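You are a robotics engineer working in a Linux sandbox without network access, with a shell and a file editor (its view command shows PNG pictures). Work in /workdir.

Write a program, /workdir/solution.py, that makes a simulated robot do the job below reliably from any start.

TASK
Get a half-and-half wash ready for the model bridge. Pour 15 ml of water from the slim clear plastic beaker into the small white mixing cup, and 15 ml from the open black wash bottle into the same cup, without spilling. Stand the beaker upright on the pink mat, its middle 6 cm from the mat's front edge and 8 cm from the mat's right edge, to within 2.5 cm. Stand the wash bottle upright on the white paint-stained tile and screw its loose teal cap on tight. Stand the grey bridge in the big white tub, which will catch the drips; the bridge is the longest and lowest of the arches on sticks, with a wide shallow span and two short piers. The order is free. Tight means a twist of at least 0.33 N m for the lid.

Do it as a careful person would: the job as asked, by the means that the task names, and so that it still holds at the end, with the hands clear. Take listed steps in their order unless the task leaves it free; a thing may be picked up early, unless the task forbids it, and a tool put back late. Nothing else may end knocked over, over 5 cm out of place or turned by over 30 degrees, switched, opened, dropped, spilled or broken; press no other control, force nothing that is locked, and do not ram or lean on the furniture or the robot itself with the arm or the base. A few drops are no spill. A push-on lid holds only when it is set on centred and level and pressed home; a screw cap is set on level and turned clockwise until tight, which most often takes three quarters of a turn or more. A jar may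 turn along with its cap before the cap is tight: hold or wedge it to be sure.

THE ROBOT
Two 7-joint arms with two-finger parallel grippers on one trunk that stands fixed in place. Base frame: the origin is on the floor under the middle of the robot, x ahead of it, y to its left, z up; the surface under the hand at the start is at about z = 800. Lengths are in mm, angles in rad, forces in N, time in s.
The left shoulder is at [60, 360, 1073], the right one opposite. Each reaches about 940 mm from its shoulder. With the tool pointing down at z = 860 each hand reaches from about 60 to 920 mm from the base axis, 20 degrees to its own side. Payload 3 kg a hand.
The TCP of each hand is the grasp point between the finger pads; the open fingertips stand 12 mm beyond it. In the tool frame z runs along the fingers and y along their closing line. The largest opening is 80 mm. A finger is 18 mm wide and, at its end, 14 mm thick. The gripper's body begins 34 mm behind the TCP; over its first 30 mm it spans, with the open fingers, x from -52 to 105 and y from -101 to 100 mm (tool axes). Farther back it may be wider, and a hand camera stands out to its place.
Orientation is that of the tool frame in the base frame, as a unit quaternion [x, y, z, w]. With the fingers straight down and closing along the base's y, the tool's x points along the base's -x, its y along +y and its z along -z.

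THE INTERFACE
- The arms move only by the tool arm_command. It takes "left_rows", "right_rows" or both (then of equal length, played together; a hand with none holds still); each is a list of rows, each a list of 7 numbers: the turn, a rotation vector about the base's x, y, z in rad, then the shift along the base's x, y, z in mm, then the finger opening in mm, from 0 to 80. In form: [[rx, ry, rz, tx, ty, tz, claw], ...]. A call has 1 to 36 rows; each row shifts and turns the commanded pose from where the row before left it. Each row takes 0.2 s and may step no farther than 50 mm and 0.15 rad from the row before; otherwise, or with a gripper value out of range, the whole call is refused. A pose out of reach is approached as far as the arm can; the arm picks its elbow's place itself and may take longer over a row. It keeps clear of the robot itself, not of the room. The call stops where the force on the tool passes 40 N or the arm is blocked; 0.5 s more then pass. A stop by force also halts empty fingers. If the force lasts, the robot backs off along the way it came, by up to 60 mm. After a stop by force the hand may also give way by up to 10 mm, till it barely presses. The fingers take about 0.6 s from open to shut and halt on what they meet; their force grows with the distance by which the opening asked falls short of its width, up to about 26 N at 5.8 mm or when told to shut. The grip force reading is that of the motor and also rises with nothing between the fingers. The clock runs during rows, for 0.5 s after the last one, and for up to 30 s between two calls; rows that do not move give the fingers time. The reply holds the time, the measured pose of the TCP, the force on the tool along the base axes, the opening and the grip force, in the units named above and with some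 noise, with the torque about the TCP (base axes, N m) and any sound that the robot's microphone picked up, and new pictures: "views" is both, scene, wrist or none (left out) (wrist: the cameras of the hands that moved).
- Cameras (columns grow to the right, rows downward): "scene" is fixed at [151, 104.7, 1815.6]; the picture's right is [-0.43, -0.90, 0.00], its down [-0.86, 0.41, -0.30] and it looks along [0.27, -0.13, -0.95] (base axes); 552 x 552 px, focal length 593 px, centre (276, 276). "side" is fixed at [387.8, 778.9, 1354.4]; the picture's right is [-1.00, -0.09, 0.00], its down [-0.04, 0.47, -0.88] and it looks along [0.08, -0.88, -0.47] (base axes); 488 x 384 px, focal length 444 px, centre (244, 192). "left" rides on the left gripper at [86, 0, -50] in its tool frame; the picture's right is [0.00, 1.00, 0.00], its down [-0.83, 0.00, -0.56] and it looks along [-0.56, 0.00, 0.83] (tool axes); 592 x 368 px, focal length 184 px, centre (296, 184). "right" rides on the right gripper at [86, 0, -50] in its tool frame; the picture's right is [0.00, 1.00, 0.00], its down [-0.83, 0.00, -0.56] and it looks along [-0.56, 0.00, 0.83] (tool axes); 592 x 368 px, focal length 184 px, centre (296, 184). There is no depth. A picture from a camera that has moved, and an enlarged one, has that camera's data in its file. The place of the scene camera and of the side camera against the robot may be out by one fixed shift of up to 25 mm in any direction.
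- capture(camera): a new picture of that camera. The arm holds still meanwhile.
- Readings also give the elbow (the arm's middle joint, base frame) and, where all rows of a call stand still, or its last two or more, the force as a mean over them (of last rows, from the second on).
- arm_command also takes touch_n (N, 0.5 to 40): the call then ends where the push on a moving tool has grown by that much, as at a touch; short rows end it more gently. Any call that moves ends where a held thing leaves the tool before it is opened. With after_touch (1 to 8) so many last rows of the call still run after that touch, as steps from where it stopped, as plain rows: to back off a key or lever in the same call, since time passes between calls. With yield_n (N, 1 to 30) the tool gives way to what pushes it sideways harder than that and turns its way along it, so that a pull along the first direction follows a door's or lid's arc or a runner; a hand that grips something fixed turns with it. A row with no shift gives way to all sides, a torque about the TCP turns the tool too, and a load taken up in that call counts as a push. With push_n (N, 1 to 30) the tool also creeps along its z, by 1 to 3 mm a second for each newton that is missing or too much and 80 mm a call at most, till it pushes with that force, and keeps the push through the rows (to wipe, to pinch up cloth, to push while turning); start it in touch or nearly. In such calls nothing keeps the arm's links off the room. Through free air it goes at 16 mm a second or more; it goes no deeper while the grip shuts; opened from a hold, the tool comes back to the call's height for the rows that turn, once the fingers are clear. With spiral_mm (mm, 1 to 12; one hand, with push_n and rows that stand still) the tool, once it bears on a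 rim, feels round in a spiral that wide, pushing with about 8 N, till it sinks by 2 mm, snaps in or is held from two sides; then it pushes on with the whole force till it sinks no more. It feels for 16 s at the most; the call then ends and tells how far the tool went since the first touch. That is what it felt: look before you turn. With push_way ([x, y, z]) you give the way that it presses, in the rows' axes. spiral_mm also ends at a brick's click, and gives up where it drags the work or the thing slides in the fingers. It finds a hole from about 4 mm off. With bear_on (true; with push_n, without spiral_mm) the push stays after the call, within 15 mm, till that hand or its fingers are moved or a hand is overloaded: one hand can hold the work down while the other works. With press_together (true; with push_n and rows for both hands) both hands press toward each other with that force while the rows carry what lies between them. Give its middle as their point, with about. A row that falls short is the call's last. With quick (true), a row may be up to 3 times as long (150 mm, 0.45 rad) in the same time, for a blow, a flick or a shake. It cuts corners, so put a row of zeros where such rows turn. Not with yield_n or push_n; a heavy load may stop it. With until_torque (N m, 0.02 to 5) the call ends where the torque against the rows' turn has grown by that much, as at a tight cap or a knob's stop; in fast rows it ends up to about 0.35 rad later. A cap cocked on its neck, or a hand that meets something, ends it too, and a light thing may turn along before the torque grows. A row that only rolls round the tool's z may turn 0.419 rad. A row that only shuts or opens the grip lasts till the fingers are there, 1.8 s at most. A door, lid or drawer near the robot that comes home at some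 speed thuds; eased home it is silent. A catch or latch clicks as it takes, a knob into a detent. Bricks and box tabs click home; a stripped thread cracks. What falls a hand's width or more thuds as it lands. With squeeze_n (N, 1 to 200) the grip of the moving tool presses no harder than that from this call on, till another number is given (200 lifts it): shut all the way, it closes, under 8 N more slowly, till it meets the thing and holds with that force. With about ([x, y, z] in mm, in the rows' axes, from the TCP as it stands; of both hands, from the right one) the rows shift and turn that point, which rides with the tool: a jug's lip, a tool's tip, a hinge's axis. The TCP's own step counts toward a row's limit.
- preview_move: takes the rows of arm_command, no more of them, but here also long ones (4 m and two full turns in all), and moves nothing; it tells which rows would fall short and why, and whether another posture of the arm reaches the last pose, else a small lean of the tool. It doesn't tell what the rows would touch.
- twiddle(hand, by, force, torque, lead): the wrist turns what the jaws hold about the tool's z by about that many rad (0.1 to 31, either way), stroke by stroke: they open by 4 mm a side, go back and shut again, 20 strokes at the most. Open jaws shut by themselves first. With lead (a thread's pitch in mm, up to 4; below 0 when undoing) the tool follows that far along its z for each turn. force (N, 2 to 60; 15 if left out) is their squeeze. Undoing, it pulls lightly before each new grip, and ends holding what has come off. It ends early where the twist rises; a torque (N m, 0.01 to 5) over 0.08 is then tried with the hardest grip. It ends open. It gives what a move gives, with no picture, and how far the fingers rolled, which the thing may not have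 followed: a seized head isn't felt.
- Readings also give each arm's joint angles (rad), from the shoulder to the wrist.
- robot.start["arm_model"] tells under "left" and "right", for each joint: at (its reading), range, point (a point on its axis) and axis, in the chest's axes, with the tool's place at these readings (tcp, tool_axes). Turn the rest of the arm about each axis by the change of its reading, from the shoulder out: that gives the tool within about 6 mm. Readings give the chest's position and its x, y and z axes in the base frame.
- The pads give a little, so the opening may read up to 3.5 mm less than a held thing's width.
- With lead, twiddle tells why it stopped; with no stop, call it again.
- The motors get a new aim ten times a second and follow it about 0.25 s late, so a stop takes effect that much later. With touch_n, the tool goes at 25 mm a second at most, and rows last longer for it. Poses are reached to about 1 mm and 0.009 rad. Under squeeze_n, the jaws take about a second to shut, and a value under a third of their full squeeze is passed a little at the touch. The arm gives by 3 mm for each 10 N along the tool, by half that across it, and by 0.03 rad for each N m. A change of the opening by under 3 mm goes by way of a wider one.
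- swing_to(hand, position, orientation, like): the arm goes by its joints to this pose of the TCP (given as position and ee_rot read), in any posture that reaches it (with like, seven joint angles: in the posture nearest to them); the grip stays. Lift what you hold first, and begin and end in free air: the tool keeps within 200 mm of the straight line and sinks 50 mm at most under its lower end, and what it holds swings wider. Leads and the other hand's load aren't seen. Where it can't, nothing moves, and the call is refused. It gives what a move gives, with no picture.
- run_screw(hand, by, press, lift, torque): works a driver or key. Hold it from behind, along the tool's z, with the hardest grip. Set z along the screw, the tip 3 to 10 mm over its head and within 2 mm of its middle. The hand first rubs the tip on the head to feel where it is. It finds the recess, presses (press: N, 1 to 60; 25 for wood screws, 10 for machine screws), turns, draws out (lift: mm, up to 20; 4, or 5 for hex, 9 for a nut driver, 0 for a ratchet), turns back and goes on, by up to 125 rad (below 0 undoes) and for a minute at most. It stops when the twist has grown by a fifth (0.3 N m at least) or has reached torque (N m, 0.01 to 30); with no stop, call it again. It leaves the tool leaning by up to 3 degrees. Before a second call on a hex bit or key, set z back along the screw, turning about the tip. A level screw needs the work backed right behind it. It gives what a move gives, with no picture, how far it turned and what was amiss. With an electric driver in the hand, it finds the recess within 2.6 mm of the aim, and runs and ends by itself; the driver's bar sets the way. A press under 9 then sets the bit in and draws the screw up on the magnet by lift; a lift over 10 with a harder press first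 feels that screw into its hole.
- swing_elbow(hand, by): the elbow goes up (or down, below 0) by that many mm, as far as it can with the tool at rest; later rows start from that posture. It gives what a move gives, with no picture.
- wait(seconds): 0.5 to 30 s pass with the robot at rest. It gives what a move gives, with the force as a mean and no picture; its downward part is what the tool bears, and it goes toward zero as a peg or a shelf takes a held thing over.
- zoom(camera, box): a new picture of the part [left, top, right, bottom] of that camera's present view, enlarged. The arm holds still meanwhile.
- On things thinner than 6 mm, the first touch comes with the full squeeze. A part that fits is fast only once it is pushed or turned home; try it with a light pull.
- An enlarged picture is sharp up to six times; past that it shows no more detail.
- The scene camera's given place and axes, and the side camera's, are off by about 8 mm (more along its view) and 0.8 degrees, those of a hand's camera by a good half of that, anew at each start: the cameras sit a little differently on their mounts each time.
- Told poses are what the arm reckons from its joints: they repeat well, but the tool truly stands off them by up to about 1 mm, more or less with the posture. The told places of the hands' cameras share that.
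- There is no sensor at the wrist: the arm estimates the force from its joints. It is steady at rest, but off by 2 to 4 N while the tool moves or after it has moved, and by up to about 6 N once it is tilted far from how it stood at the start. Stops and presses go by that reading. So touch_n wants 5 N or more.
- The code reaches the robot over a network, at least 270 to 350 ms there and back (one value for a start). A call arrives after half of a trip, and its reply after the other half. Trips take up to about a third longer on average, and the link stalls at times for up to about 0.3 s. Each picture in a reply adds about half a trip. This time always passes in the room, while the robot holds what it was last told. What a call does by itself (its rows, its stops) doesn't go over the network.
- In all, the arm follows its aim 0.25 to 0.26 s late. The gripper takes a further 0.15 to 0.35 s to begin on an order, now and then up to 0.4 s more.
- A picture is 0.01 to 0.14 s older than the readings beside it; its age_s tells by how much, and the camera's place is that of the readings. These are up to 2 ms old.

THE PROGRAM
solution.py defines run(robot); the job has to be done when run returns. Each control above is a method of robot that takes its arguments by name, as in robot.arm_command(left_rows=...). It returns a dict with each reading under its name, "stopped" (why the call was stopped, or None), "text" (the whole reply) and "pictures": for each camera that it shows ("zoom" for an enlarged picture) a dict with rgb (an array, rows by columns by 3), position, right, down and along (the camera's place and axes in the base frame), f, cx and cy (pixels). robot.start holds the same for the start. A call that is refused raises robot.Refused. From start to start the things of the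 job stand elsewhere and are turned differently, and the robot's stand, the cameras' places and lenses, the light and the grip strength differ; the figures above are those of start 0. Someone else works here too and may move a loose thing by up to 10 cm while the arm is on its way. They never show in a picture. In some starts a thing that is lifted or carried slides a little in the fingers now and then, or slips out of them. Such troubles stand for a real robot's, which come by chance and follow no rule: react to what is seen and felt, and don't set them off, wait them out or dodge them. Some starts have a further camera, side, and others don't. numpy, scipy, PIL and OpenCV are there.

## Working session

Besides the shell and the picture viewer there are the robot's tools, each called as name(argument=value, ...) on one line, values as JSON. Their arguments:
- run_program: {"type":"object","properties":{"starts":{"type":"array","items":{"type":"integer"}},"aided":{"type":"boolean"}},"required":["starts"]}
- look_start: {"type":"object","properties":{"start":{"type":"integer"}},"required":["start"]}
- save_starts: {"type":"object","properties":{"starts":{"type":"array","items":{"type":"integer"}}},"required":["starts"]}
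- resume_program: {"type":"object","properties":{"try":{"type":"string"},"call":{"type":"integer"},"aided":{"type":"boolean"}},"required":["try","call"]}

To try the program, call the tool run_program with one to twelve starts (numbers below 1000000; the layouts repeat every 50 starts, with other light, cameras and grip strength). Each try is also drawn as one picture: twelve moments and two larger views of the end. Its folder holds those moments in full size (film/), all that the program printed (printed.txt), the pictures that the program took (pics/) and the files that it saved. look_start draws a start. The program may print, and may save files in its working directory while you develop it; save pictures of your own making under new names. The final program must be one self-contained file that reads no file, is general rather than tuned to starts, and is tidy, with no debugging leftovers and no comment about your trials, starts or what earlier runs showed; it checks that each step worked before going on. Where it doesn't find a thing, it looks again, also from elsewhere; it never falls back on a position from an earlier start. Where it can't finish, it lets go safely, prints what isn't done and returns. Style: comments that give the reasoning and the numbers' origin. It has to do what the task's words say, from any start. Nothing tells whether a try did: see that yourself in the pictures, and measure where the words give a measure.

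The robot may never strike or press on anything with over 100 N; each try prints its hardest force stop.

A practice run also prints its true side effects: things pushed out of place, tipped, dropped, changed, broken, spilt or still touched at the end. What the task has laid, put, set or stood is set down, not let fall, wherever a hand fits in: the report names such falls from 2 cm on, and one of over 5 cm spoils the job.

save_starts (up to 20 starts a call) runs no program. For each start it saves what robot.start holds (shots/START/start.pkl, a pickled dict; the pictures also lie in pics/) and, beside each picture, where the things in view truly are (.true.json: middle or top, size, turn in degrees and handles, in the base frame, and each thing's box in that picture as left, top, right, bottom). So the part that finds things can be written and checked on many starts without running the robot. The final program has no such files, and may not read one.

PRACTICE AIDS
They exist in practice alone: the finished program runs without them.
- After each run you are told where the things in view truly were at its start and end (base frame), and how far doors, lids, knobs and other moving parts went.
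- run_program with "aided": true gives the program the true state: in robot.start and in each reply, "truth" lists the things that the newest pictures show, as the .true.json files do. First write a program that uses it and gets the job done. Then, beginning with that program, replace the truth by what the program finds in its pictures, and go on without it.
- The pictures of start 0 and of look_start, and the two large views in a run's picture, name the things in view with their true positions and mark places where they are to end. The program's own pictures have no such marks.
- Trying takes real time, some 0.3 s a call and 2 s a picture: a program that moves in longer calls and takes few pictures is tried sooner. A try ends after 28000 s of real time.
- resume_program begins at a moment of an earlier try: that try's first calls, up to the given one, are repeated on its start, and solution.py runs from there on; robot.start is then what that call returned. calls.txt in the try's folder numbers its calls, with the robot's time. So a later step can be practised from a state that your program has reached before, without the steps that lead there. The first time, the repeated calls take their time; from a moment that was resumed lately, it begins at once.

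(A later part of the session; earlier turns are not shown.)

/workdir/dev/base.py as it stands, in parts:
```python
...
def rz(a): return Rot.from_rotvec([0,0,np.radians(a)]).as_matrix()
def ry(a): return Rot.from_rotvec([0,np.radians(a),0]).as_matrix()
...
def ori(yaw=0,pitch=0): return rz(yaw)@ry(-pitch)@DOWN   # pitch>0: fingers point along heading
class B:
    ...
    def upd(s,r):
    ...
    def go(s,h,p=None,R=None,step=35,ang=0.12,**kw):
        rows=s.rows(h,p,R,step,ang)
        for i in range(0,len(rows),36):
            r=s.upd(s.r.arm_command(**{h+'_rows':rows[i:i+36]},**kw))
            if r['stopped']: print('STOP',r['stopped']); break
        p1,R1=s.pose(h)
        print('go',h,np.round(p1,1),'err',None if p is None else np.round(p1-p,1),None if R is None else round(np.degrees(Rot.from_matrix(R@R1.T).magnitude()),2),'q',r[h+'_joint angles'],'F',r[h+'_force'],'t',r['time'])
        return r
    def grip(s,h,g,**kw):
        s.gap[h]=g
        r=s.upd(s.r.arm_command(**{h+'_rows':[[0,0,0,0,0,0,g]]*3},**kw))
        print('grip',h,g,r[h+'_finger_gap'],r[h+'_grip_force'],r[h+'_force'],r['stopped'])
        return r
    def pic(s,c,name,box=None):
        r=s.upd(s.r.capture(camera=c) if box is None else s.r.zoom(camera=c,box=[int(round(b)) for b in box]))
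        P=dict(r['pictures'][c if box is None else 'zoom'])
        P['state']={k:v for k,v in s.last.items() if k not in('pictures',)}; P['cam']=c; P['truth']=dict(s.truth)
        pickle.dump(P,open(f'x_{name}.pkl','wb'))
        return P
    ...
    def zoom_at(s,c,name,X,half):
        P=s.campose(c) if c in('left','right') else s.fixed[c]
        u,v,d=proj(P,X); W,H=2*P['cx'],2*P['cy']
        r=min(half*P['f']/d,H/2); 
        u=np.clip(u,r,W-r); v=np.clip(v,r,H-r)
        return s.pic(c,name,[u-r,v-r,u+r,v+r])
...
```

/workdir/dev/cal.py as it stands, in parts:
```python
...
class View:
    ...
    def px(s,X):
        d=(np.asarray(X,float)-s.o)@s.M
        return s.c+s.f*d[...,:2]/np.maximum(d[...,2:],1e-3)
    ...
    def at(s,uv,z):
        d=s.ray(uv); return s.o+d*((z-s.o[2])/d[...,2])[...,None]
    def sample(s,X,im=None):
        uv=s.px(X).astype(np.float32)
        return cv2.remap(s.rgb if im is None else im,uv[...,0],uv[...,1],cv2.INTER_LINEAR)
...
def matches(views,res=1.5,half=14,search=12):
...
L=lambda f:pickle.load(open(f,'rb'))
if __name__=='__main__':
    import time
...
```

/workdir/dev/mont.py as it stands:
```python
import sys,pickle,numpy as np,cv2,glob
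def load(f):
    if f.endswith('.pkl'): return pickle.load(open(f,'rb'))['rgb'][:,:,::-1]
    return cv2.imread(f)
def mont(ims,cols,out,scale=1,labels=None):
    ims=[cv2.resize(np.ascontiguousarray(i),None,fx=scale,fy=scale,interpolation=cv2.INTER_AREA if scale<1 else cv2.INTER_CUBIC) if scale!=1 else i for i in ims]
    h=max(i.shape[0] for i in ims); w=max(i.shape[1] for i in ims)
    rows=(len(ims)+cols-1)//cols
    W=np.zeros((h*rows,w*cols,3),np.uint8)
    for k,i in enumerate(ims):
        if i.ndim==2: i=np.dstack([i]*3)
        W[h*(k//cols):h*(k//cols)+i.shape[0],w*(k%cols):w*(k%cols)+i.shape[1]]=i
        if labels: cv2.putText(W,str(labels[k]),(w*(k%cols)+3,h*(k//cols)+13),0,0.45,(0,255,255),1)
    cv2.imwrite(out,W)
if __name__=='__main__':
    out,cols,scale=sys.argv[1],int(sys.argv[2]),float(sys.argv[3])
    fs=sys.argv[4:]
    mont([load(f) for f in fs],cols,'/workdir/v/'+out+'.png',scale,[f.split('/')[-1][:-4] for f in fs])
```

```bash
cd /workdir/dev && cat > cal2.py <<'E'
from cal import *
F=L('fix0.pkl')
from mont import mont
ims=[]
for h in('left','right'):
    Ps=[L(f'../runs/005_start0/x_cal_{h}{i}.pkl') for i in range(5)]
    for P in Ps:
        st=P['state']; R=Rot.from_quat(st[h+'_ee_rot']).as_matrix(); v=View(P)
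        print(np.round(R.T@(v.o-st[h+'_position']),2),np.round(R.T@v.M,4).ravel())
    m=matches([View(P,F[h]) for P in Ps],search=5)
    A,B_,ua,ub,W,Z=[np.array(x) for x in zip(*m)]
    def res(x,use,raw=False):
        x=x*use
        V=[View(P,x[:7]) for P in Ps]; Xa=np.zeros((len(A),3));Xb=Xa.copy()
        def und(u):
            q=(u-[295.5,183.5]-x[8:10])/183.7; r2=(q**2).sum(1,keepdims=True); return q*(1+x[7]*r2)*183.7+[295.5,183.5]
        for k,v in enumerate(V):
            v.o=v.o+x[11+3*k:14+3*k]
            Xa[A==k]=v.at(und(ua[A==k]),Z[A==k]+x[10]); Xb[B_==k]=v.at(und(ub[B_==k]),Z[B_==k]+x[10])
        if raw: return Xa,Xb
        return np.r_[np.einsum('nij,nj->ni',W,(Xa-Xb)[:,:2]).ravel(),x[11:]*0.3]
    for name,idx in dict(base=[],k1=[6,7],pp=[6,8,9],z=[10],all=[6,7,8,9,10],pos=list(range(11,26))).items():
        use=np.zeros(26); use[:6]=1; use[idx]=1
        r=least_squares(res,np.r_[F[h],np.zeros(20)],args=(use,),loss='cauchy',f_scale=.3,x_scale=[1,1,1]+[.003]*5+[1]*18)
        x=r.x*use; print(h,name,round(r.cost,1),np.median(abs(r.fun)).round(3),x[:3].round(2),np.degrees(x[3:6]).round(2),x[6:8].round(4),x[8:11].round(2),x[11:].round(1) if name=='pos' else '')
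    v=View(Ps[0],F[h]); st=Ps[0]['state']; R=Rot.from_quat(st[h+'_ee_rot']).as_matrix()
    im=cv2.resize(v.rgb[:,:,::-1],None,fx=3,fy=3,interpolation=cv2.INTER_CUBIC)
    for X in itertools.product([-9,9],[-40,40],[-6,12]):
        u=(v.px(st[h+'_position']+R@X)+.5)*3; cv2.circle(im,tuple(u.astype(int)),2,(0,255,0),-1)
    ims.append(im[600:,300:-300])
mont(ims,1,'../v/a.png')
E
python3 cal2.py
```

```text
[ 85.62   0.18 -50.55] [-2.000e-04 -8.276e-01 -5.614e-01  1.000e+00  1.800e-03 -3.000e-03
  3.400e-03 -5.614e-01  8.276e-01]
[ 8.577e+01 -5.000e-02 -5.043e+01] [-1.800e-03 -8.271e-01 -5.620e-01  1.000e+00 -2.400e-03  3.000e-04
 -1.600e-03 -5.620e-01  8.271e-01]
[ 86.34  -0.14 -49.87] [ 1.600e-03 -8.265e-01 -5.629e-01  1.000e+00  2.100e-03 -2.000e-04
  1.300e-03 -5.629e-01  8.265e-01]
[ 86.29   0.12 -50.39] [-4.500e-03 -8.262e-01 -5.634e-01  1.000e+00 -3.500e-03 -2.900e-03
  4.000e-04 -5.634e-01  8.262e-01]
[ 86.83  -0.26 -50.24] [ 9.000e-04 -8.262e-01 -5.634e-01  1.000e+00  1.000e-03  1.000e-04
  5.000e-04 -5.634e-01  8.262e-01]
left base 134.2 0.143 [-1.47  1.07 -5.98] [-0.38 -0.19  0.3 ] [-0. -0.] [-0.  0. -0.] 
left k1 131.3 0.138 [-1.32  1.01 -6.34] [-0.38 -0.22  0.33] [0.0027 0.0006] [0. 0. 0.] 
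left pp 131.1 0.138 [-1.41  0.98 -6.49] [-0.35 -0.23  0.34] [ 0.0025 -0.    ] [-0.07 -0.13 -0.  ] 
left z 133.9 0.147 [-1.48  1.23 -6.22] [-0.36 -0.19  0.27] [-0.  0.] [-0.   0.   0.3] 
left all 131.0 0.14 [-1.41  1.06 -6.52] [-0.36 -0.23  0.32] [0.0025 0.0004] [-0.06 -0.06  0.14] 
left pos 9.9 0.014 [ -7.98 -52.8  266.47] [ 2.22 -5.   23.43] [ 0. -0.] [-0. -0. -0.] [ 1.100e+00 -5.770e+01 -1.024e+02 -2.840e+01 -1.000e-01 -9.020e+01
 -1.210e+01  1.000e-01 -9.020e+01 -2.500e+00  2.040e+01  1.560e+01
 -0.000e+00 -0.000e+00  0.000e+00]
[ 85.93   0.5  -50.57] [-1.000e-04 -8.265e-01 -5.629e-01  1.000e+00 -5.000e-04  6.000e-04
 -8.000e-04 -5.629e-01  8.265e-01]
[ 86.58  -0.27 -49.9 ] [ 2.000e-03 -8.272e-01 -5.619e-01  1.000e+00  1.800e-03  9.000e-04
  3.000e-04 -5.619e-01  8.272e-01]
[ 85.11  -0.26 -50.3 ] [ 1.300e-03 -8.280e-01 -5.608e-01  1.000e+00  5.000e-04  1.600e-03
 -1.100e-03 -5.608e-01  8.280e-01]
[ 85.96  -0.17 -50.14] [ 2.100e-03 -8.273e-01 -5.618e-01  1.000e+00  2.200e-03  4.000e-04
  9.000e-04 -5.618e-01  8.273e-01]
[ 86.16  -0.14 -49.97] [-3.900e-03 -8.265e-01 -5.629e-01  1.000e+00 -4.400e-03 -6.000e-04
 -2.000e-03 -5.629e-01  8.265e-01]
right base 118.3 0.224 [ 4.89 -0.58 16.51] [-0.14 -0.79 -0.48] [0. 0.] [0. 0. 0.] 
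right k1 117.6 0.222 [ 4.87 -0.72 16.64] [-0.16 -0.78 -0.52] [0.0011 0.0022] [0. 0. 0.] 
right pp 114.5 0.218 [ 4.28 -0.72 16.78] [-0.07 -0.83 -0.52] [ 0.0005 -0.    ] [-0.51 -0.31  0.  ] 
right z 117.4 0.22 [ 4.9  -1.15 17.28] [-0.21 -0.77 -0.62] [0. 0.] [-0.    0.   -1.09] 
right all 111.3 0.198 [ 4.43 -2.34 18.95] [-0.12 -0.75 -0.89] [-0.0011  0.0014] [-0.39 -0.86 -2.43] 
right pos 6.1 0.014 [  6.77 -53.6  267.54] [ 1.97 -0.82  2.98] [-0. -0.] [-0. -0. -0.] [ 3.500e+00  5.960e+01 -1.035e+02 -2.540e+01 -0.000e+00 -9.230e+01
 -1.200e+01  1.000e-01 -9.120e+01 -2.000e-01 -2.240e+01  1.380e+01
  1.000e-01 -0.000e+00 -0.000e+00]
```

View /workdir/v/a.png

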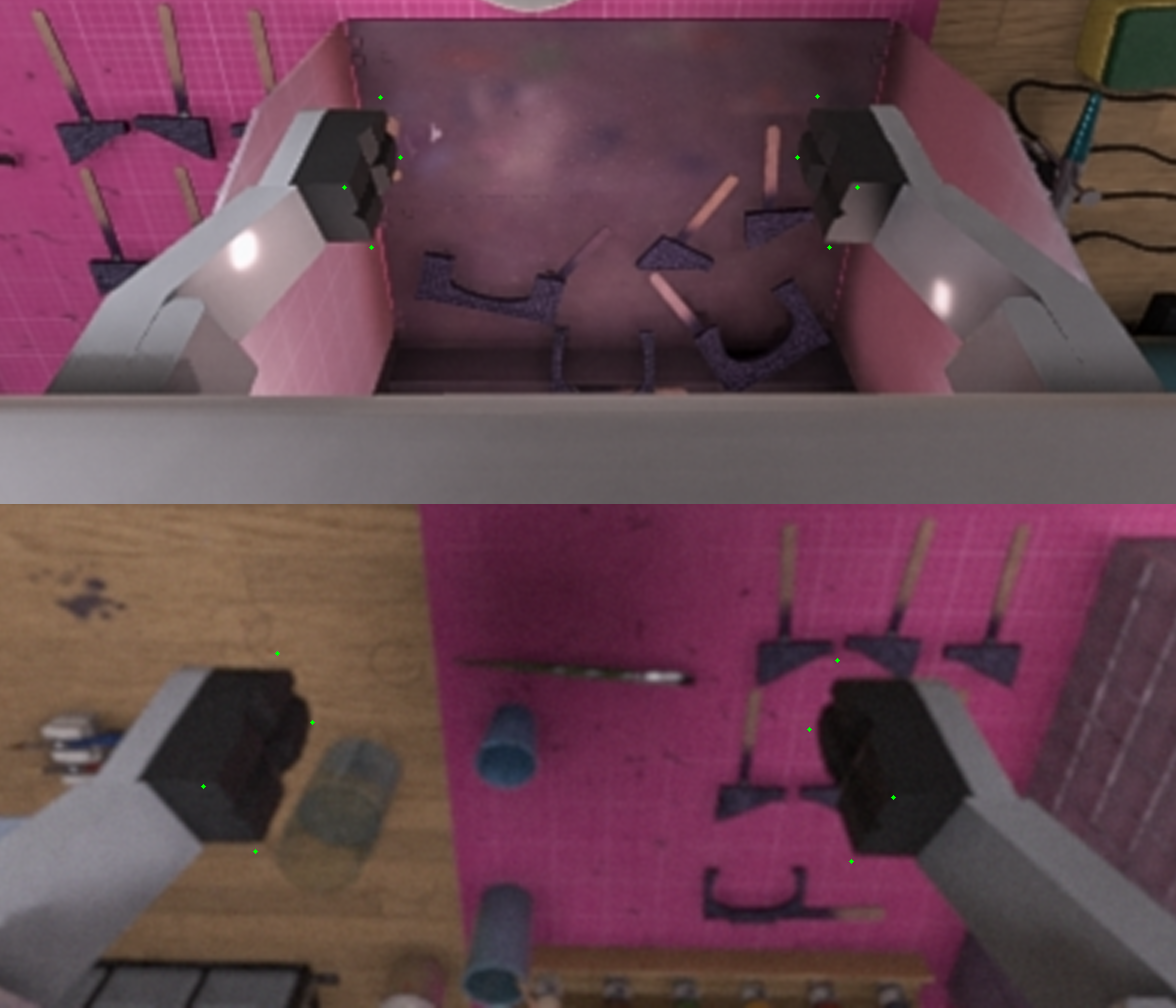

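```bash
cd /workdir/dev && cat > prof.py <<'E'
from cal import *
from mont import mont
F=L('fix0.pkl')
def side(P,c,r,z0,z1,res,grid=10,gain=1.4,fix=None):
    v=View(P,F[P['cam']] if fix is None else fix); d=np.array(c[:2])-v.o[:2]; d/=np.linalg.norm(d); e=np.array([d[1],-d[0],0])
    a=np.arange(-r,r,res); z=np.arange(z1,z0,-res)
    G=np.array([c[0],c[1],0])+a[None,:,None]*e+z[:,None,None]*np.array([0,0,1.])
    im=np.clip(v.sample(G)[:,:,::-1]*gain,0,255).astype(np.uint8).copy()
    for zz in np.arange(np.ceil(z0/grid)*grid,z1,grid):
        cv2.putText(im,'%d'%zz,(0,int((z1-zz)/res)),0,.35,(0,255,255))
        for aa in np.arange(np.ceil(-r/grid)*grid,r,grid): cv2.circle(im,(int(round((aa+r)/res)),int(round((z1-zz)/res))),1,(0,255,0) if aa else (0,0,255),-1)
    print(v.o.round(1),np.linalg.norm(v.o[:2]-c[:2]))
    return im
if __name__=='__main__':
  d='../runs/005_start0/x_'
  ims=[side(L(d+'beaker_lv.pkl'),[335,-318],40,790,885,.16),side(L(d+'bottle_lv2.pkl'),[335,-150],40,795,895,.16),side(L(d+'cup_lv.pkl'),[437,-228],30,790,850,.12),
  side(L(d+'tub_lv.pkl'),[440,243],62,785,890,.25),side(L(d+'cap_lv.pkl'),[320,220],25,790,825,.1),side(L(d+'hand_y.pkl'),[420,150],125,1025,1200,.42)]
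  mont(ims,3,'../v/a.png')
E
python3 prof.py
```

```text
[ 435.6 -483.9  850.8] 194.05089082656417
[333.8  96.6 857.1] 246.5561348368343
[ 431.7 -452.9  841.4] 225.0067163046329
[438.8 536.  857.6] 292.95597219176153
[438.9 536.1 857.7] 337.6617868168254
[ 415.2 -323.3 1085.6] 473.36986554760995
```

View /workdir/v/a.png

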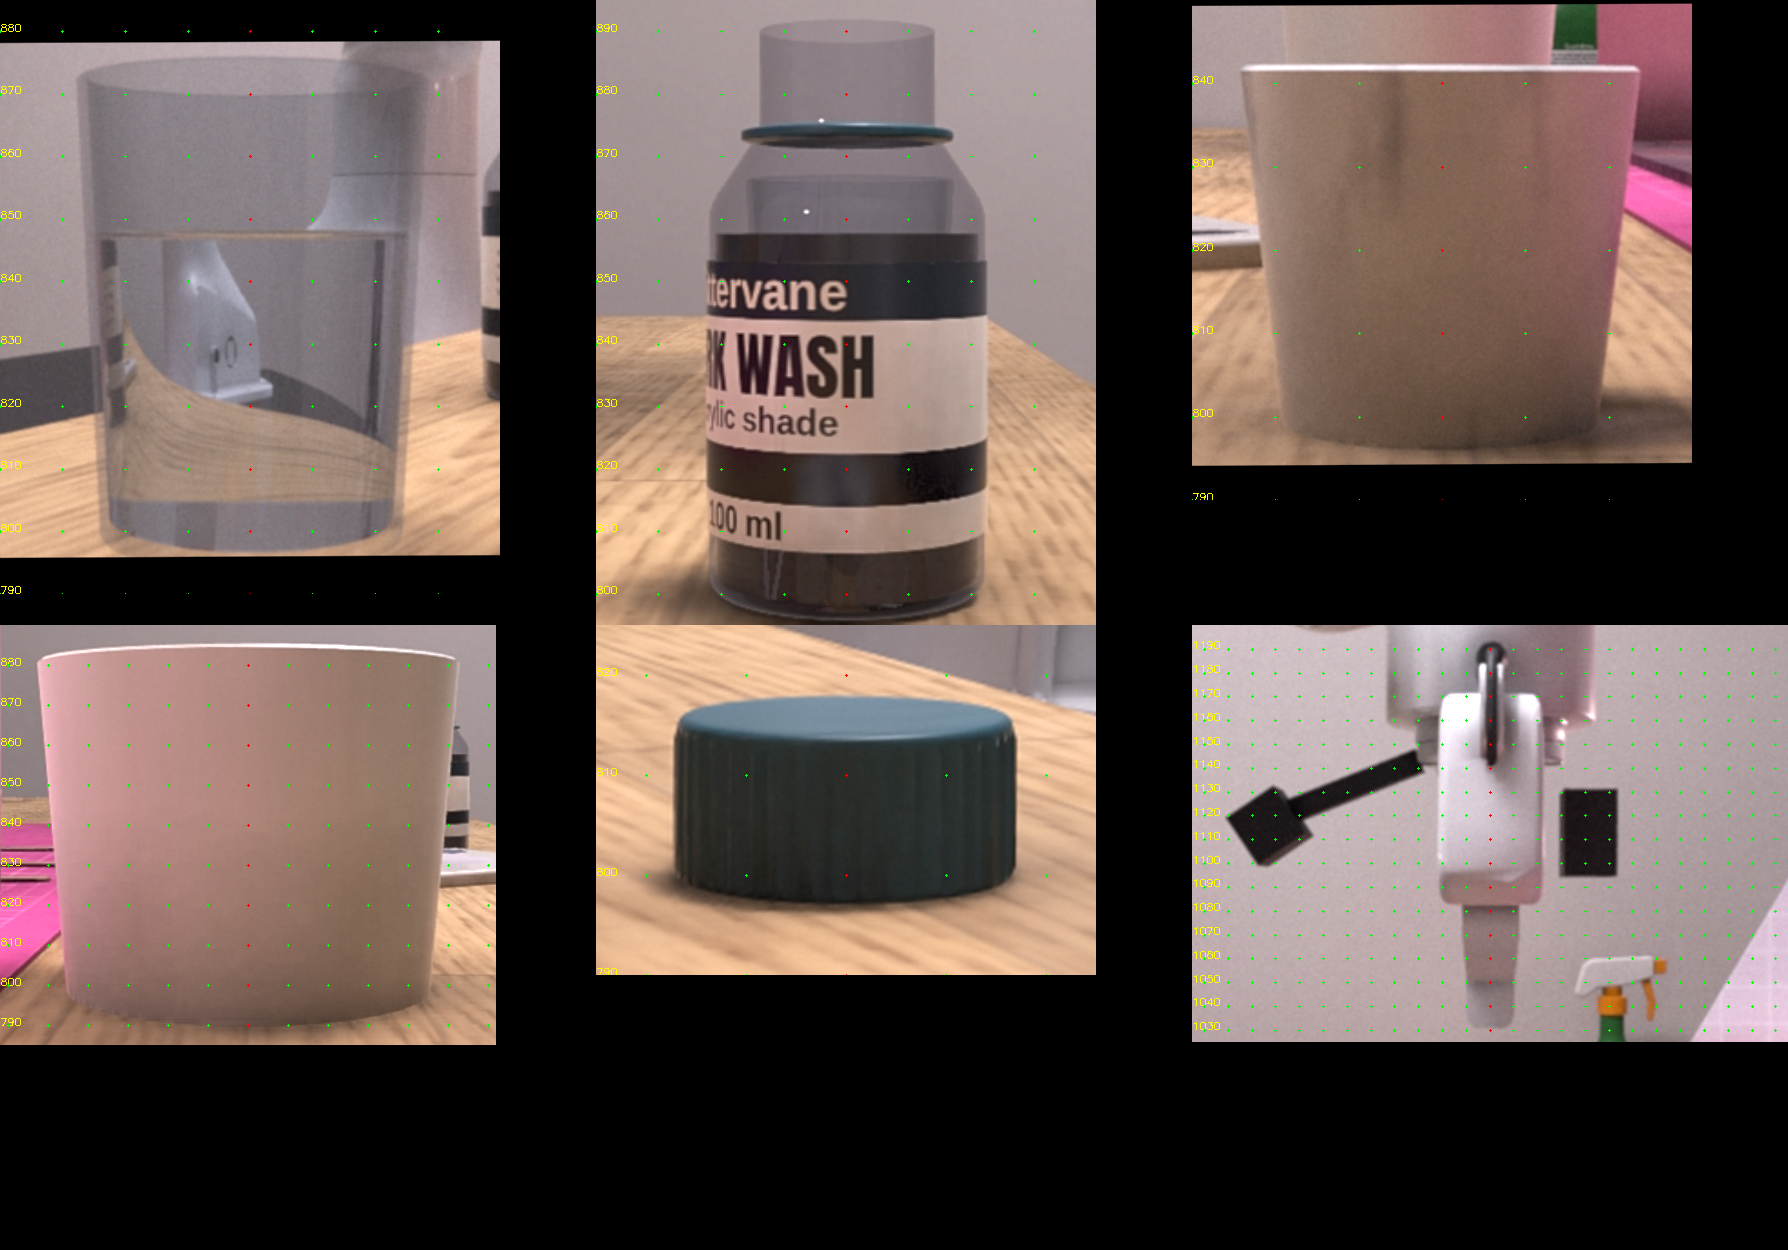

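```bash
cd /workdir/dev && cat > kin.py <<'E'
import numpy as np,pickle,re
from scipy.spatial.transform import Rotation as Rot
class Kin:
    def __init__(s,m,chest):
        s.q0=np.array(m['at']); s.lim=np.array(m['range']); s.pt=np.array(m['point'])+chest
        a=np.array(m['axis']); s.ax=a/np.linalg.norm(a,axis=1,keepdims=True)
        s.K=np.array([np.cross(np.eye(3),x) for x in s.ax]); s.K2=s.K@s.K
        s.tcp=np.array(m['tcp'])+chest; s.R0=Rot.from_matrix(np.array(m['tool_axes']).T).as_matrix()
    def fk(s,q):
        d=q-s.q0; E=np.eye(3)+np.sin(d)[:,None,None]*s.K+(1-np.cos(d))[:,None,None]*s.K2
        R=np.eye(3);t=np.zeros(3);P=np.zeros((7,3));A=np.zeros((7,3))
        for i in range(7):
            P[i]=R@s.pt[i]+t; A[i]=R@s.ax[i]; R=R@E[i]; t=P[i]-R@s.pt[i]
        return R@s.tcp+t,R@s.R0,P,A
    def ik(s,q,p,R,W=np.ones(7),null=0,rest=None):
        q=q.copy()
        for it in range(8):
            p0,R0,P,A=s.fk(q); e=np.r_[(p-p0)/1000,Rot.from_matrix(R@R0.T).as_rotvec()*.3]
            if it and np.linalg.norm(e)<1e-4: break
            J=np.vstack([np.cross(A,p0-P).T/1000,A.T*.3]); Ji=(J*W).T@np.linalg.inv((J*W)@J.T+1e-5*np.eye(6))
            dq=Ji@e
            if null and it==0: dq+=(np.eye(7)-Ji@J)@(rest-q)*null
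            q=np.clip(q+dq,s.lim[:,0],s.lim[:,1])
        return q,np.linalg.norm(e)*1000
if __name__=='__main__':
    S=pickle.load(open('../shots/0/start.pkl','rb'))
    K={h:Kin(S['arm_model'][h],np.array(S['chest position'])) for h in('left','right')}
    seq={h:[K[h].q0] for h in K}
    for l in open('../runs/005_start0/printed.txt'):
        m=re.match(r'go (\w+).* q (\[.*?\])',l)
        if m: seq[m[1]].append(np.array(eval(m[2])))
    for null in(0,0.005,0.02):
      print('null',null)
      for h in K:
        k=K[h]; out=[]
        for a,b in zip(seq[h],seq[h][1:]):
            p0,R0,_,_=k.fk(a); p1,R1,P1,_=k.fk(b); rv=Rot.from_matrix(R1@R0.T).as_rotvec(); q=a
            n=int(max(np.linalg.norm(p1-p0)/35,np.linalg.norm(rv)/.12))*2+2
            for t in np.linspace(0,1,n+1)[1:]: q,e=k.ik(q,p0+t*(p1-p0),Rot.from_rotvec(rv*t).as_matrix()@R0,null=null,rest=k.q0)
            out.append(int(np.linalg.norm(k.fk(q)[2][3]-P1[3])))
        print(h,out)
E
python3 kin.py
```

```text
null 0
left [3, 0, 3, 1, 0, 0, 0, 6, 0, 0, 0, 0, 1, 5, 13, 1, 1, 4, 0]
right [0, 0, 0, 0, 0, 0, 0, 1, 2, 1, 11, 1, 0, 2, 0, 1]
null 0.005
left [3, 1, 2, 1, 0, 0, 0, 4, 4, 4, 2, 3, 6, 19, 4, 4, 7, 3, 9]
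right [0, 0, 0, 0, 0, 0, 0, 1, 5, 9, 9, 10, 26, 2, 1, 6]
null 0.02
left [4, 1, 1, 1, 0, 0, 0, 0, 16, 16, 9, 11, 23, 47, 17, 29, 25, 26, 35]
right [0, 0, 0, 0, 0, 0, 2, 9, 13, 27, 11, 47, 90, 21, 6, 19]
```

```bash
cd /workdir && cat > dev/e3.py <<'E'
def sideR(head,phi): return ori(head+180,-phi)
def pourpose(lipw,head,phi,tilt,r,up):
    R=sideR(head,phi-tilt); v=rz(head)@ry(tilt)@np.array([r,0,up]); return lipw-v,R
def run(robot):
    b=B(robot); b.fixed=robot.start['pictures']
    T=b.truth; c=lambda n:np.array(T[n]['centre'])
    b.go('left',[400,400,1100],ori())
    h='right'; cup=c('mixing cup'); cup[2]=842
    bk=c('water beaker'); bk[2]=850; head=90; u=rz(head)[:,0]; phi=62
    b.go(h,bk-u*50+[0,0,120],sideR(head,phi))
    b.go(h,bk-u*45+[0,0,20],sideR(head,phi)); b.pic(h,'a0')
    b.go(h,bk,sideR(head,phi),step=15)
    b.grip(h,0); b.pic(h,'a1')
    b.go(h,bk+[0,0,55],sideR(head,phi),step=15); b.pic(h,'a2'); print(T['water beaker'])
    b.go(h,*pourpose(cup-u*12+[0,0,70],head,phi,10,27.5,22),step=15)
    b.go(h,*pourpose(cup-u*11+[0,0,20],head,phi,38,27.5,22),step=8,ang=.06)
    for t in (42,44,46,48,50,52,54):
        b.go(h,*pourpose(cup-u*11+[0,0,17],head,phi,t,27.5,22),ang=.01)
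        b.zoom_at(h,f'b{t}',cup,36); print(T['water beaker'], b.last['text'].count('sound'))
    b.upd(robot.wait(seconds=3)); b.zoom_at(h,f'b54w',cup,36)
    b.zoom_at('side','b_side',cup,80)
    b.go(h,*pourpose(cup-u*11+[0,0,20],head,phi,38,27.5,22),ang=.08); b.zoom_at(h,f'b_end',cup,36)
    b.go(h,*pourpose(cup-u*40+[0,0,80],head,phi,0,27.5,22),step=15,ang=.08)
    b.go(h,[560,-320,890],sideR(head,phi),step=15)
    b.go(h,[560,-320,858],sideR(head,phi),step=15)
    r=b.go(h,[560,-320,848],sideR(head,phi),step=3,touch_n=6); print(r['text'])
    b.grip(h,80)
    b.go(h,[560,-420,895],sideR(head,phi))
    b.go(h,[400,-380,950],sideR(head,phi))
    bk=c('wash bottle'); bk[2]=852; phi=65
    b.go(h,bk-u*45+[0,0,30],sideR(head,phi)); b.pic(h,'c0')
    b.go(h,bk,sideR(head,phi),step=15)
    b.grip(h,0); b.pic(h,'c1')
    b.go(h,bk+[0,0,55],sideR(head,phi),step=15); b.pic(h,'c2'); print(T['wash bottle'])
    b.go(h,*pourpose(cup-u*40+[0,0,100],head,phi,0,14,38),step=15)
    b.go(h,*pourpose(cup-u*9+[0,0,22],head,phi,55,14,38),step=8,ang=.08)
    for t in (62,68,72,75,78,81):
        b.go(h,*pourpose(cup-u*9+[0,0,14],head,phi,t,14,38),ang=.015)
        b.zoom_at(h,f'd{t}',cup,36); print(T['wash bottle'])
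    b.go(h,*pourpose(cup-u*9+[0,0,22],head,phi,55,14,38),step=8,ang=.1); b.zoom_at(h,f'd_end',cup,36)
    b.go(h,*pourpose(cup-u*40+[0,0,100],head,phi,0,14,38),step=15)
    t=c('palette tile')
    b.go(h,[t[0],t[1],900],sideR(head,phi),step=15)
    b.go(h,[t[0],t[1],865],sideR(head,phi),step=15)
    b.go(h,[t[0],t[1],855],sideR(head,phi),step=3,touch_n=6)
    b.grip(h,80)
    b.go(h,[t[0],t[1]-60,900],sideR(head,phi))
    b.go(h,[400,-300,1050],ori(0,0)); b.pic(h,'e')
E
cat dev/base.py dev/e3.py > solution.py
```

```text
(no output)
```

run_program(starts=[0], aided=true)

```text
start 0: the program ran to its end; ended at 111 s after 68 calls; force stops 0; side effects: none; picture: runs/006_start0/film.png
truly, at the start (base frame, mm): water beaker middle [335.0, -318.0, 836.0], turned 70.0 degrees; mixing cup middle [437.0, -228.0, 821.0], turned -175.0 degrees; craft mat middle [800.0, 70.0, 792.0], turned -90.0 degrees; wash bottle middle [335.0, -150.0, 845.0], turned 132.0 degrees; palette tile middle [347.0, -29.0, 803.0], turned 120.0 degrees; low model bridge arch middle [771.0, 209.0, 810.0], turned -104.0 degrees; slop tub middle [440.0, 243.0, 840.0], turned -19.0 degrees; booth light switch middle [720.0, 138.0, 1181.0], turned to 24.0 degrees (shut -24.0, open 24.0); booth fan switch middle [706.0, 192.0, 1181.0], turned to -24.0 degrees (shut -24.0, open 24.0); flat paintbrush middle [655.0, -290.0, 806.0], turned 86.0 degrees; mixing cup middle [710.0, -340.0, 823.0], turned -70.0 degrees; left-hand brick wing wall middle [595.0, -124.0, 806.0], turned -87.0 degrees; right-hand stone wing wall middle [595.0, 18.0, 806.0], turned -88.0 degrees; right-hand brick wing wall middle [590.0, -54.0, 806.0], turned -93.0 degrees; rinse jar middle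 [760.0, -470.0, 842.0], turned -90.0 degrees; left-hand stone wing wall middle [739.0, 23.0, 806.0], turned -94.0 degrees
truly, at the end (base frame, mm): water beaker middle [560.0, -319.0, 838.0], turned 70.0 degrees; mixing cup middle [437.0, -228.0, 821.0], turned -175.0 degrees; craft mat middle [800.0, 70.0, 792.0], turned -90.0 degrees; wash bottle middle [347.0, -30.0, 852.0], turned 132.0 degrees; palette tile middle [347.0, -29.0, 803.0], turned 120.0 degrees; low model bridge arch middle [771.0, 209.0, 810.0], turned -104.0 degrees; slop tub middle [440.0, 243.0, 840.0], turned -19.0 degrees; lid middle [320.0, 220.0, 808.0], turned -90.0 degrees; flat paintbrush middle [655.0, -290.0, 806.0], turned 86.0 degrees; left-hand brick wing wall middle [595.0, -124.0, 806.0], turned -87.0 degrees; booth fan switch middle [706.0, 192.0, 1181.0], turned to -24.0 degrees (shut -24.0, open 24.0); mixing cup middle [710.0, -340.0, 823.0], turned -70.0 degrees; airbrush middle [623.0, 600.0, 842.0], turned -90.0 degrees; right-hand brick wing wall middle [590.0, -54.0, 806.0], turned -93.0 degrees; booth light switch middle [720.0, 138.0, 1181.0], turned to 24.0 degrees (shut -24.0, open 24.0); left-hand stone wing wall middle [687.0, 435.0, 811.0], turned -85.0 degrees
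truly, parts that move: booth light switch turns from -24 (shut) to 24 (open) degrees: 24 at the start, 24 to 24 on the way, 24 at the end; booth fan switch turns from -24 (shut) to 24 (open) degrees: -24 at the start, -24 to -24 on the way, -24 at the end
 0.065, 2.761, -0.124, 0.398, 1.899] F [0.0, -1.1, -2.1] t 78.4
{'name': 'wash bottle', 'centre': [437.0, -284.0, 852.0], 'size': [44.0, 44.0, 90.0], 'yaw': 157.0, 'tilt': 68, 'foot_top_z': [806.0, 897.0]}
go right [ 438.3 -277.5  857.6] err [ 1.3 -0.   0. ] 0.45 q [0.154, -0.003, 0.07, 2.744, -0.297, 0.443, 2.065] F [-1.2, -1.2, -0.7] t 80.8
{'name': 'wash bottle', 'centre': [438.0, -284.0, 855.0], 'size': [44.0, 44.0, 90.0], 'yaw': 161.0, 'tilt': 72, 'foot_top_z': [812.0, 899.0]}
go right [ 436.5 -277.5  859.6] err [-0.5 -0.2 -0.1] 0.13 q [-1.232, -0.44, 1.655, 2.717, 0.576, 0.534, 1.466] F [-1.0, -1.7, -1.0] t 85.6
{'name': 'wash bottle', 'centre': [436.0, -284.0, 858.0], 'size': [44.0, 44.0, 90.0], 'yaw': 164.0, 'tilt': 75, 'foot_top_z': [816.0, 899.0]}
go right [ 437.4 -277.1  861.8] err [ 0.4 -0.   0. ] 0.14 q [-1.218, -0.496, 1.662, 2.704, 0.557, 0.565, 1.503] F [-1.1, -1.2, -1.7] t 87.8
{'name': 'wash bottle', 'centre': [438.0, -284.0, 860.0], 'size': [44.0, 44.0, 90.0], 'yaw': 167.0, 'tilt': 78, 'foot_top_z': [821.0, 900.0]}
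go right [ 436.5 -277.   864. ] err [-0.5 -0.3  0.1] 0.37 q [-1.194, -0.543, 1.662, 2.7, 0.541, 0.585, 1.534] F [-1.4, -1.2, -0.2] t 89.9
{'name': 'wash bottle', 'centre': [437.0, -284.0, 863.0], 'size': [44.0, 44.0, 90.0], 'yaw': 170.0, 'tilt': 81, 'foot_top_z': [825.0, 901.0]}
go right [ 436.8 -276.1  853.2] err [-0.2  0.1 -0.5] 0.32 q [-1.414, -0.098, 1.677, 2.747, 0.679, 0.429, 1.208] F [-0.9, 1.6, -2.8] t 92.2
go right [ 437.4 -281.7  903.8] err [ 0.4  0.3 -0.2] 0.31 q [-1.257, 0.195, 1.031, 2.625, 1.091, 1.127, 0.49] F [-0.8, 0.8, -0.6] t 95.4
go right [346.6 -30.  899.7] err [-0.4 -1.  -0.3] 0.29 q [-0.749, 0.115, 1.353, 2.728, 1.958, 0.845, 0.349] F [-1.4, 0.5, -1.2] t 99.8
go right [346.9 -28.7 865.6] err [-0.1  0.3  0.6] 0.13 q [-0.569, 0.382, 1.134, 2.669, 1.962, 0.693, 0.148] F [-2.1, 0.8, -0.2] t 101.3
STOP stopped in row 4 (right hand): the force on the tool changed by as much as was asked; the commanded pose now lies on the row's line, as far along as the tool got
go right [347.3 -29.4 859.2] err [ 0.3 -0.4  4.2] 0.08 q [-0.548, 0.412, 1.105, 2.662, 1.962, 0.684, 0.122] F [-0.6, 1.0, 0.6] t 102.9
grip right 80 79.7 0.1 [-1.9, 1.1, 0.8] None
go right [346.8 -88.5 899.7] err [-0.2  0.5 -0.3] 0.27 q [-0.864, -0.169, 1.312, 2.836, 1.866, 1.161, 0.421] F [-2.4, 1.0, 0.3] t 106.3
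go right [ 399.5 -300.2 1050.2] err [-0.5 -0.2  0.2] 0.5 q [-0.749, -0.915, 0.827, 2.669, 0.661, 1.274, -0.391] F [0.0, -0.7, -1.1] t 110.4
```

```bash
cd /workdir; cd $(ls -d runs/* | tail -1); pwd; python3 ../../dev/mont.py a 4 0.8 x_a0.pkl x_a2.pkl x_b*.pkl;  python3 ../../dev/mont.py b 4 0.8 x_c*.pkl x_d*.pkl x_e.pkl; grep -E "STOP|grip |name|sound" printed.txt | cut -c1-220
```

```text
/workdir/runs/006_start0
grip right 0 53.3 26.0 [-1.8, 1.5, -0.9] None
{'name': 'water beaker', 'centre': [336.0, -317.0, 890.0], 'size': [56.0, 55.0, 72.0], 'yaw': 70.0, 'tilt': 0, 'foot_top_z': [854.0, 927.0]}
{'name': 'water beaker', 'centre': [437.0, -283.0, 849.0], 'size': [56.0, 55.0, 72.0], 'yaw': 64.0, 'tilt': 42, 'foot_top_z': [799.0, 900.0]} 0
{'name': 'water beaker', 'centre': [437.0, -284.0, 851.0], 'size': [56.0, 55.0, 72.0], 'yaw': 63.0, 'tilt': 44, 'foot_top_z': [800.0, 902.0]} 0
{'name': 'water beaker', 'centre': [437.0, -284.0, 853.0], 'size': [56.0, 55.0, 72.0], 'yaw': 62.0, 'tilt': 46, 'foot_top_z': [802.0, 904.0]} 0
{'name': 'water beaker', 'centre': [437.0, -284.0, 854.0], 'size': [56.0, 55.0, 72.0], 'yaw': 62.0, 'tilt': 48, 'foot_top_z': [803.0, 904.0]} 0
{'name': 'water beaker', 'centre': [437.0, -284.0, 857.0], 'size': [56.0, 55.0, 72.0], 'yaw': 60.0, 'tilt': 50, 'foot_top_z': [806.0, 907.0]} 0
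{'name': 'water beaker', 'centre': [437.0, -284.0, 857.0], 'size': [56.0, 55.0, 72.0], 'yaw': 60.0, 'tilt': 52, 'foot_top_z': [807.0, 908.0]} 0
{'name': 'water beaker', 'centre': [437.0, -284.0, 859.0], 'size': [56.0, 55.0, 72.0], 'yaw': 59.0, 'tilt': 53, 'foot_top_z': [809.0, 910.0]} 0
STOP stopped in row 4 (right hand): the force on the tool changed by as much as was asked; the commanded pose now lies on the row's line, as far along as the tool got
grip right 80 80.0 0.0 [-0.8, 0.7, 0.5] None
grip right 0 42.8 25.2 [-1.4, 1.5, 0.3] None
{'name': 'wash bottle', 'centre': [336.0, -150.0, 901.0], 'size': [44.0, 44.0, 90.0], 'yaw': 132.0, 'tilt': 0, 'foot_top_z': [856.0, 946.0]}
{'name': 'wash bottle', 'centre': [437.0, -283.0, 847.0], 'size': [44.0, 44.0, 90.0], 'yaw': 152.0, 'tilt': 62, 'foot_top_z': [799.0, 896.0]}
{'name': 'wash bottle', 'centre': [437.0, -284.0, 852.0], 'size': [44.0, 44.0, 90.0], 'yaw': 157.0, 'tilt': 68, 'foot_top_z': [806.0, 897.0]}
{'name': 'wash bottle', 'centre': [438.0, -284.0, 855.0], 'size': [44.0, 44.0, 90.0], 'yaw': 161.0, 'tilt': 72, 'foot_top_z': [812.0, 899.0]}
{'name': 'wash bottle', 'centre': [436.0, -284.0, 858.0], 'size': [44.0, 44.0, 90.0], 'yaw': 164.0, 'tilt': 75, 'foot_top_z': [816.0, 899.0]}
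{'name': 'wash bottle', 'centre': [438.0, -284.0, 860.0], 'size': [44.0, 44.0, 90.0], 'yaw': 167.0, 'tilt': 78, 'foot_top_z': [821.0, 900.0]}
{'name': 'wash bottle', 'centre': [437.0, -284.0, 863.0], 'size': [44.0, 44.0, 90.0], 'yaw': 170.0, 'tilt': 81, 'foot_top_z': [825.0, 901.0]}
STOP stopped in row 4 (right hand): the force on the tool changed by as much as was asked; the commanded pose now lies on the row's line, as far along as the tool got
grip right 80 79.7 0.1 [-1.9, 1.1, 0.8] None
```

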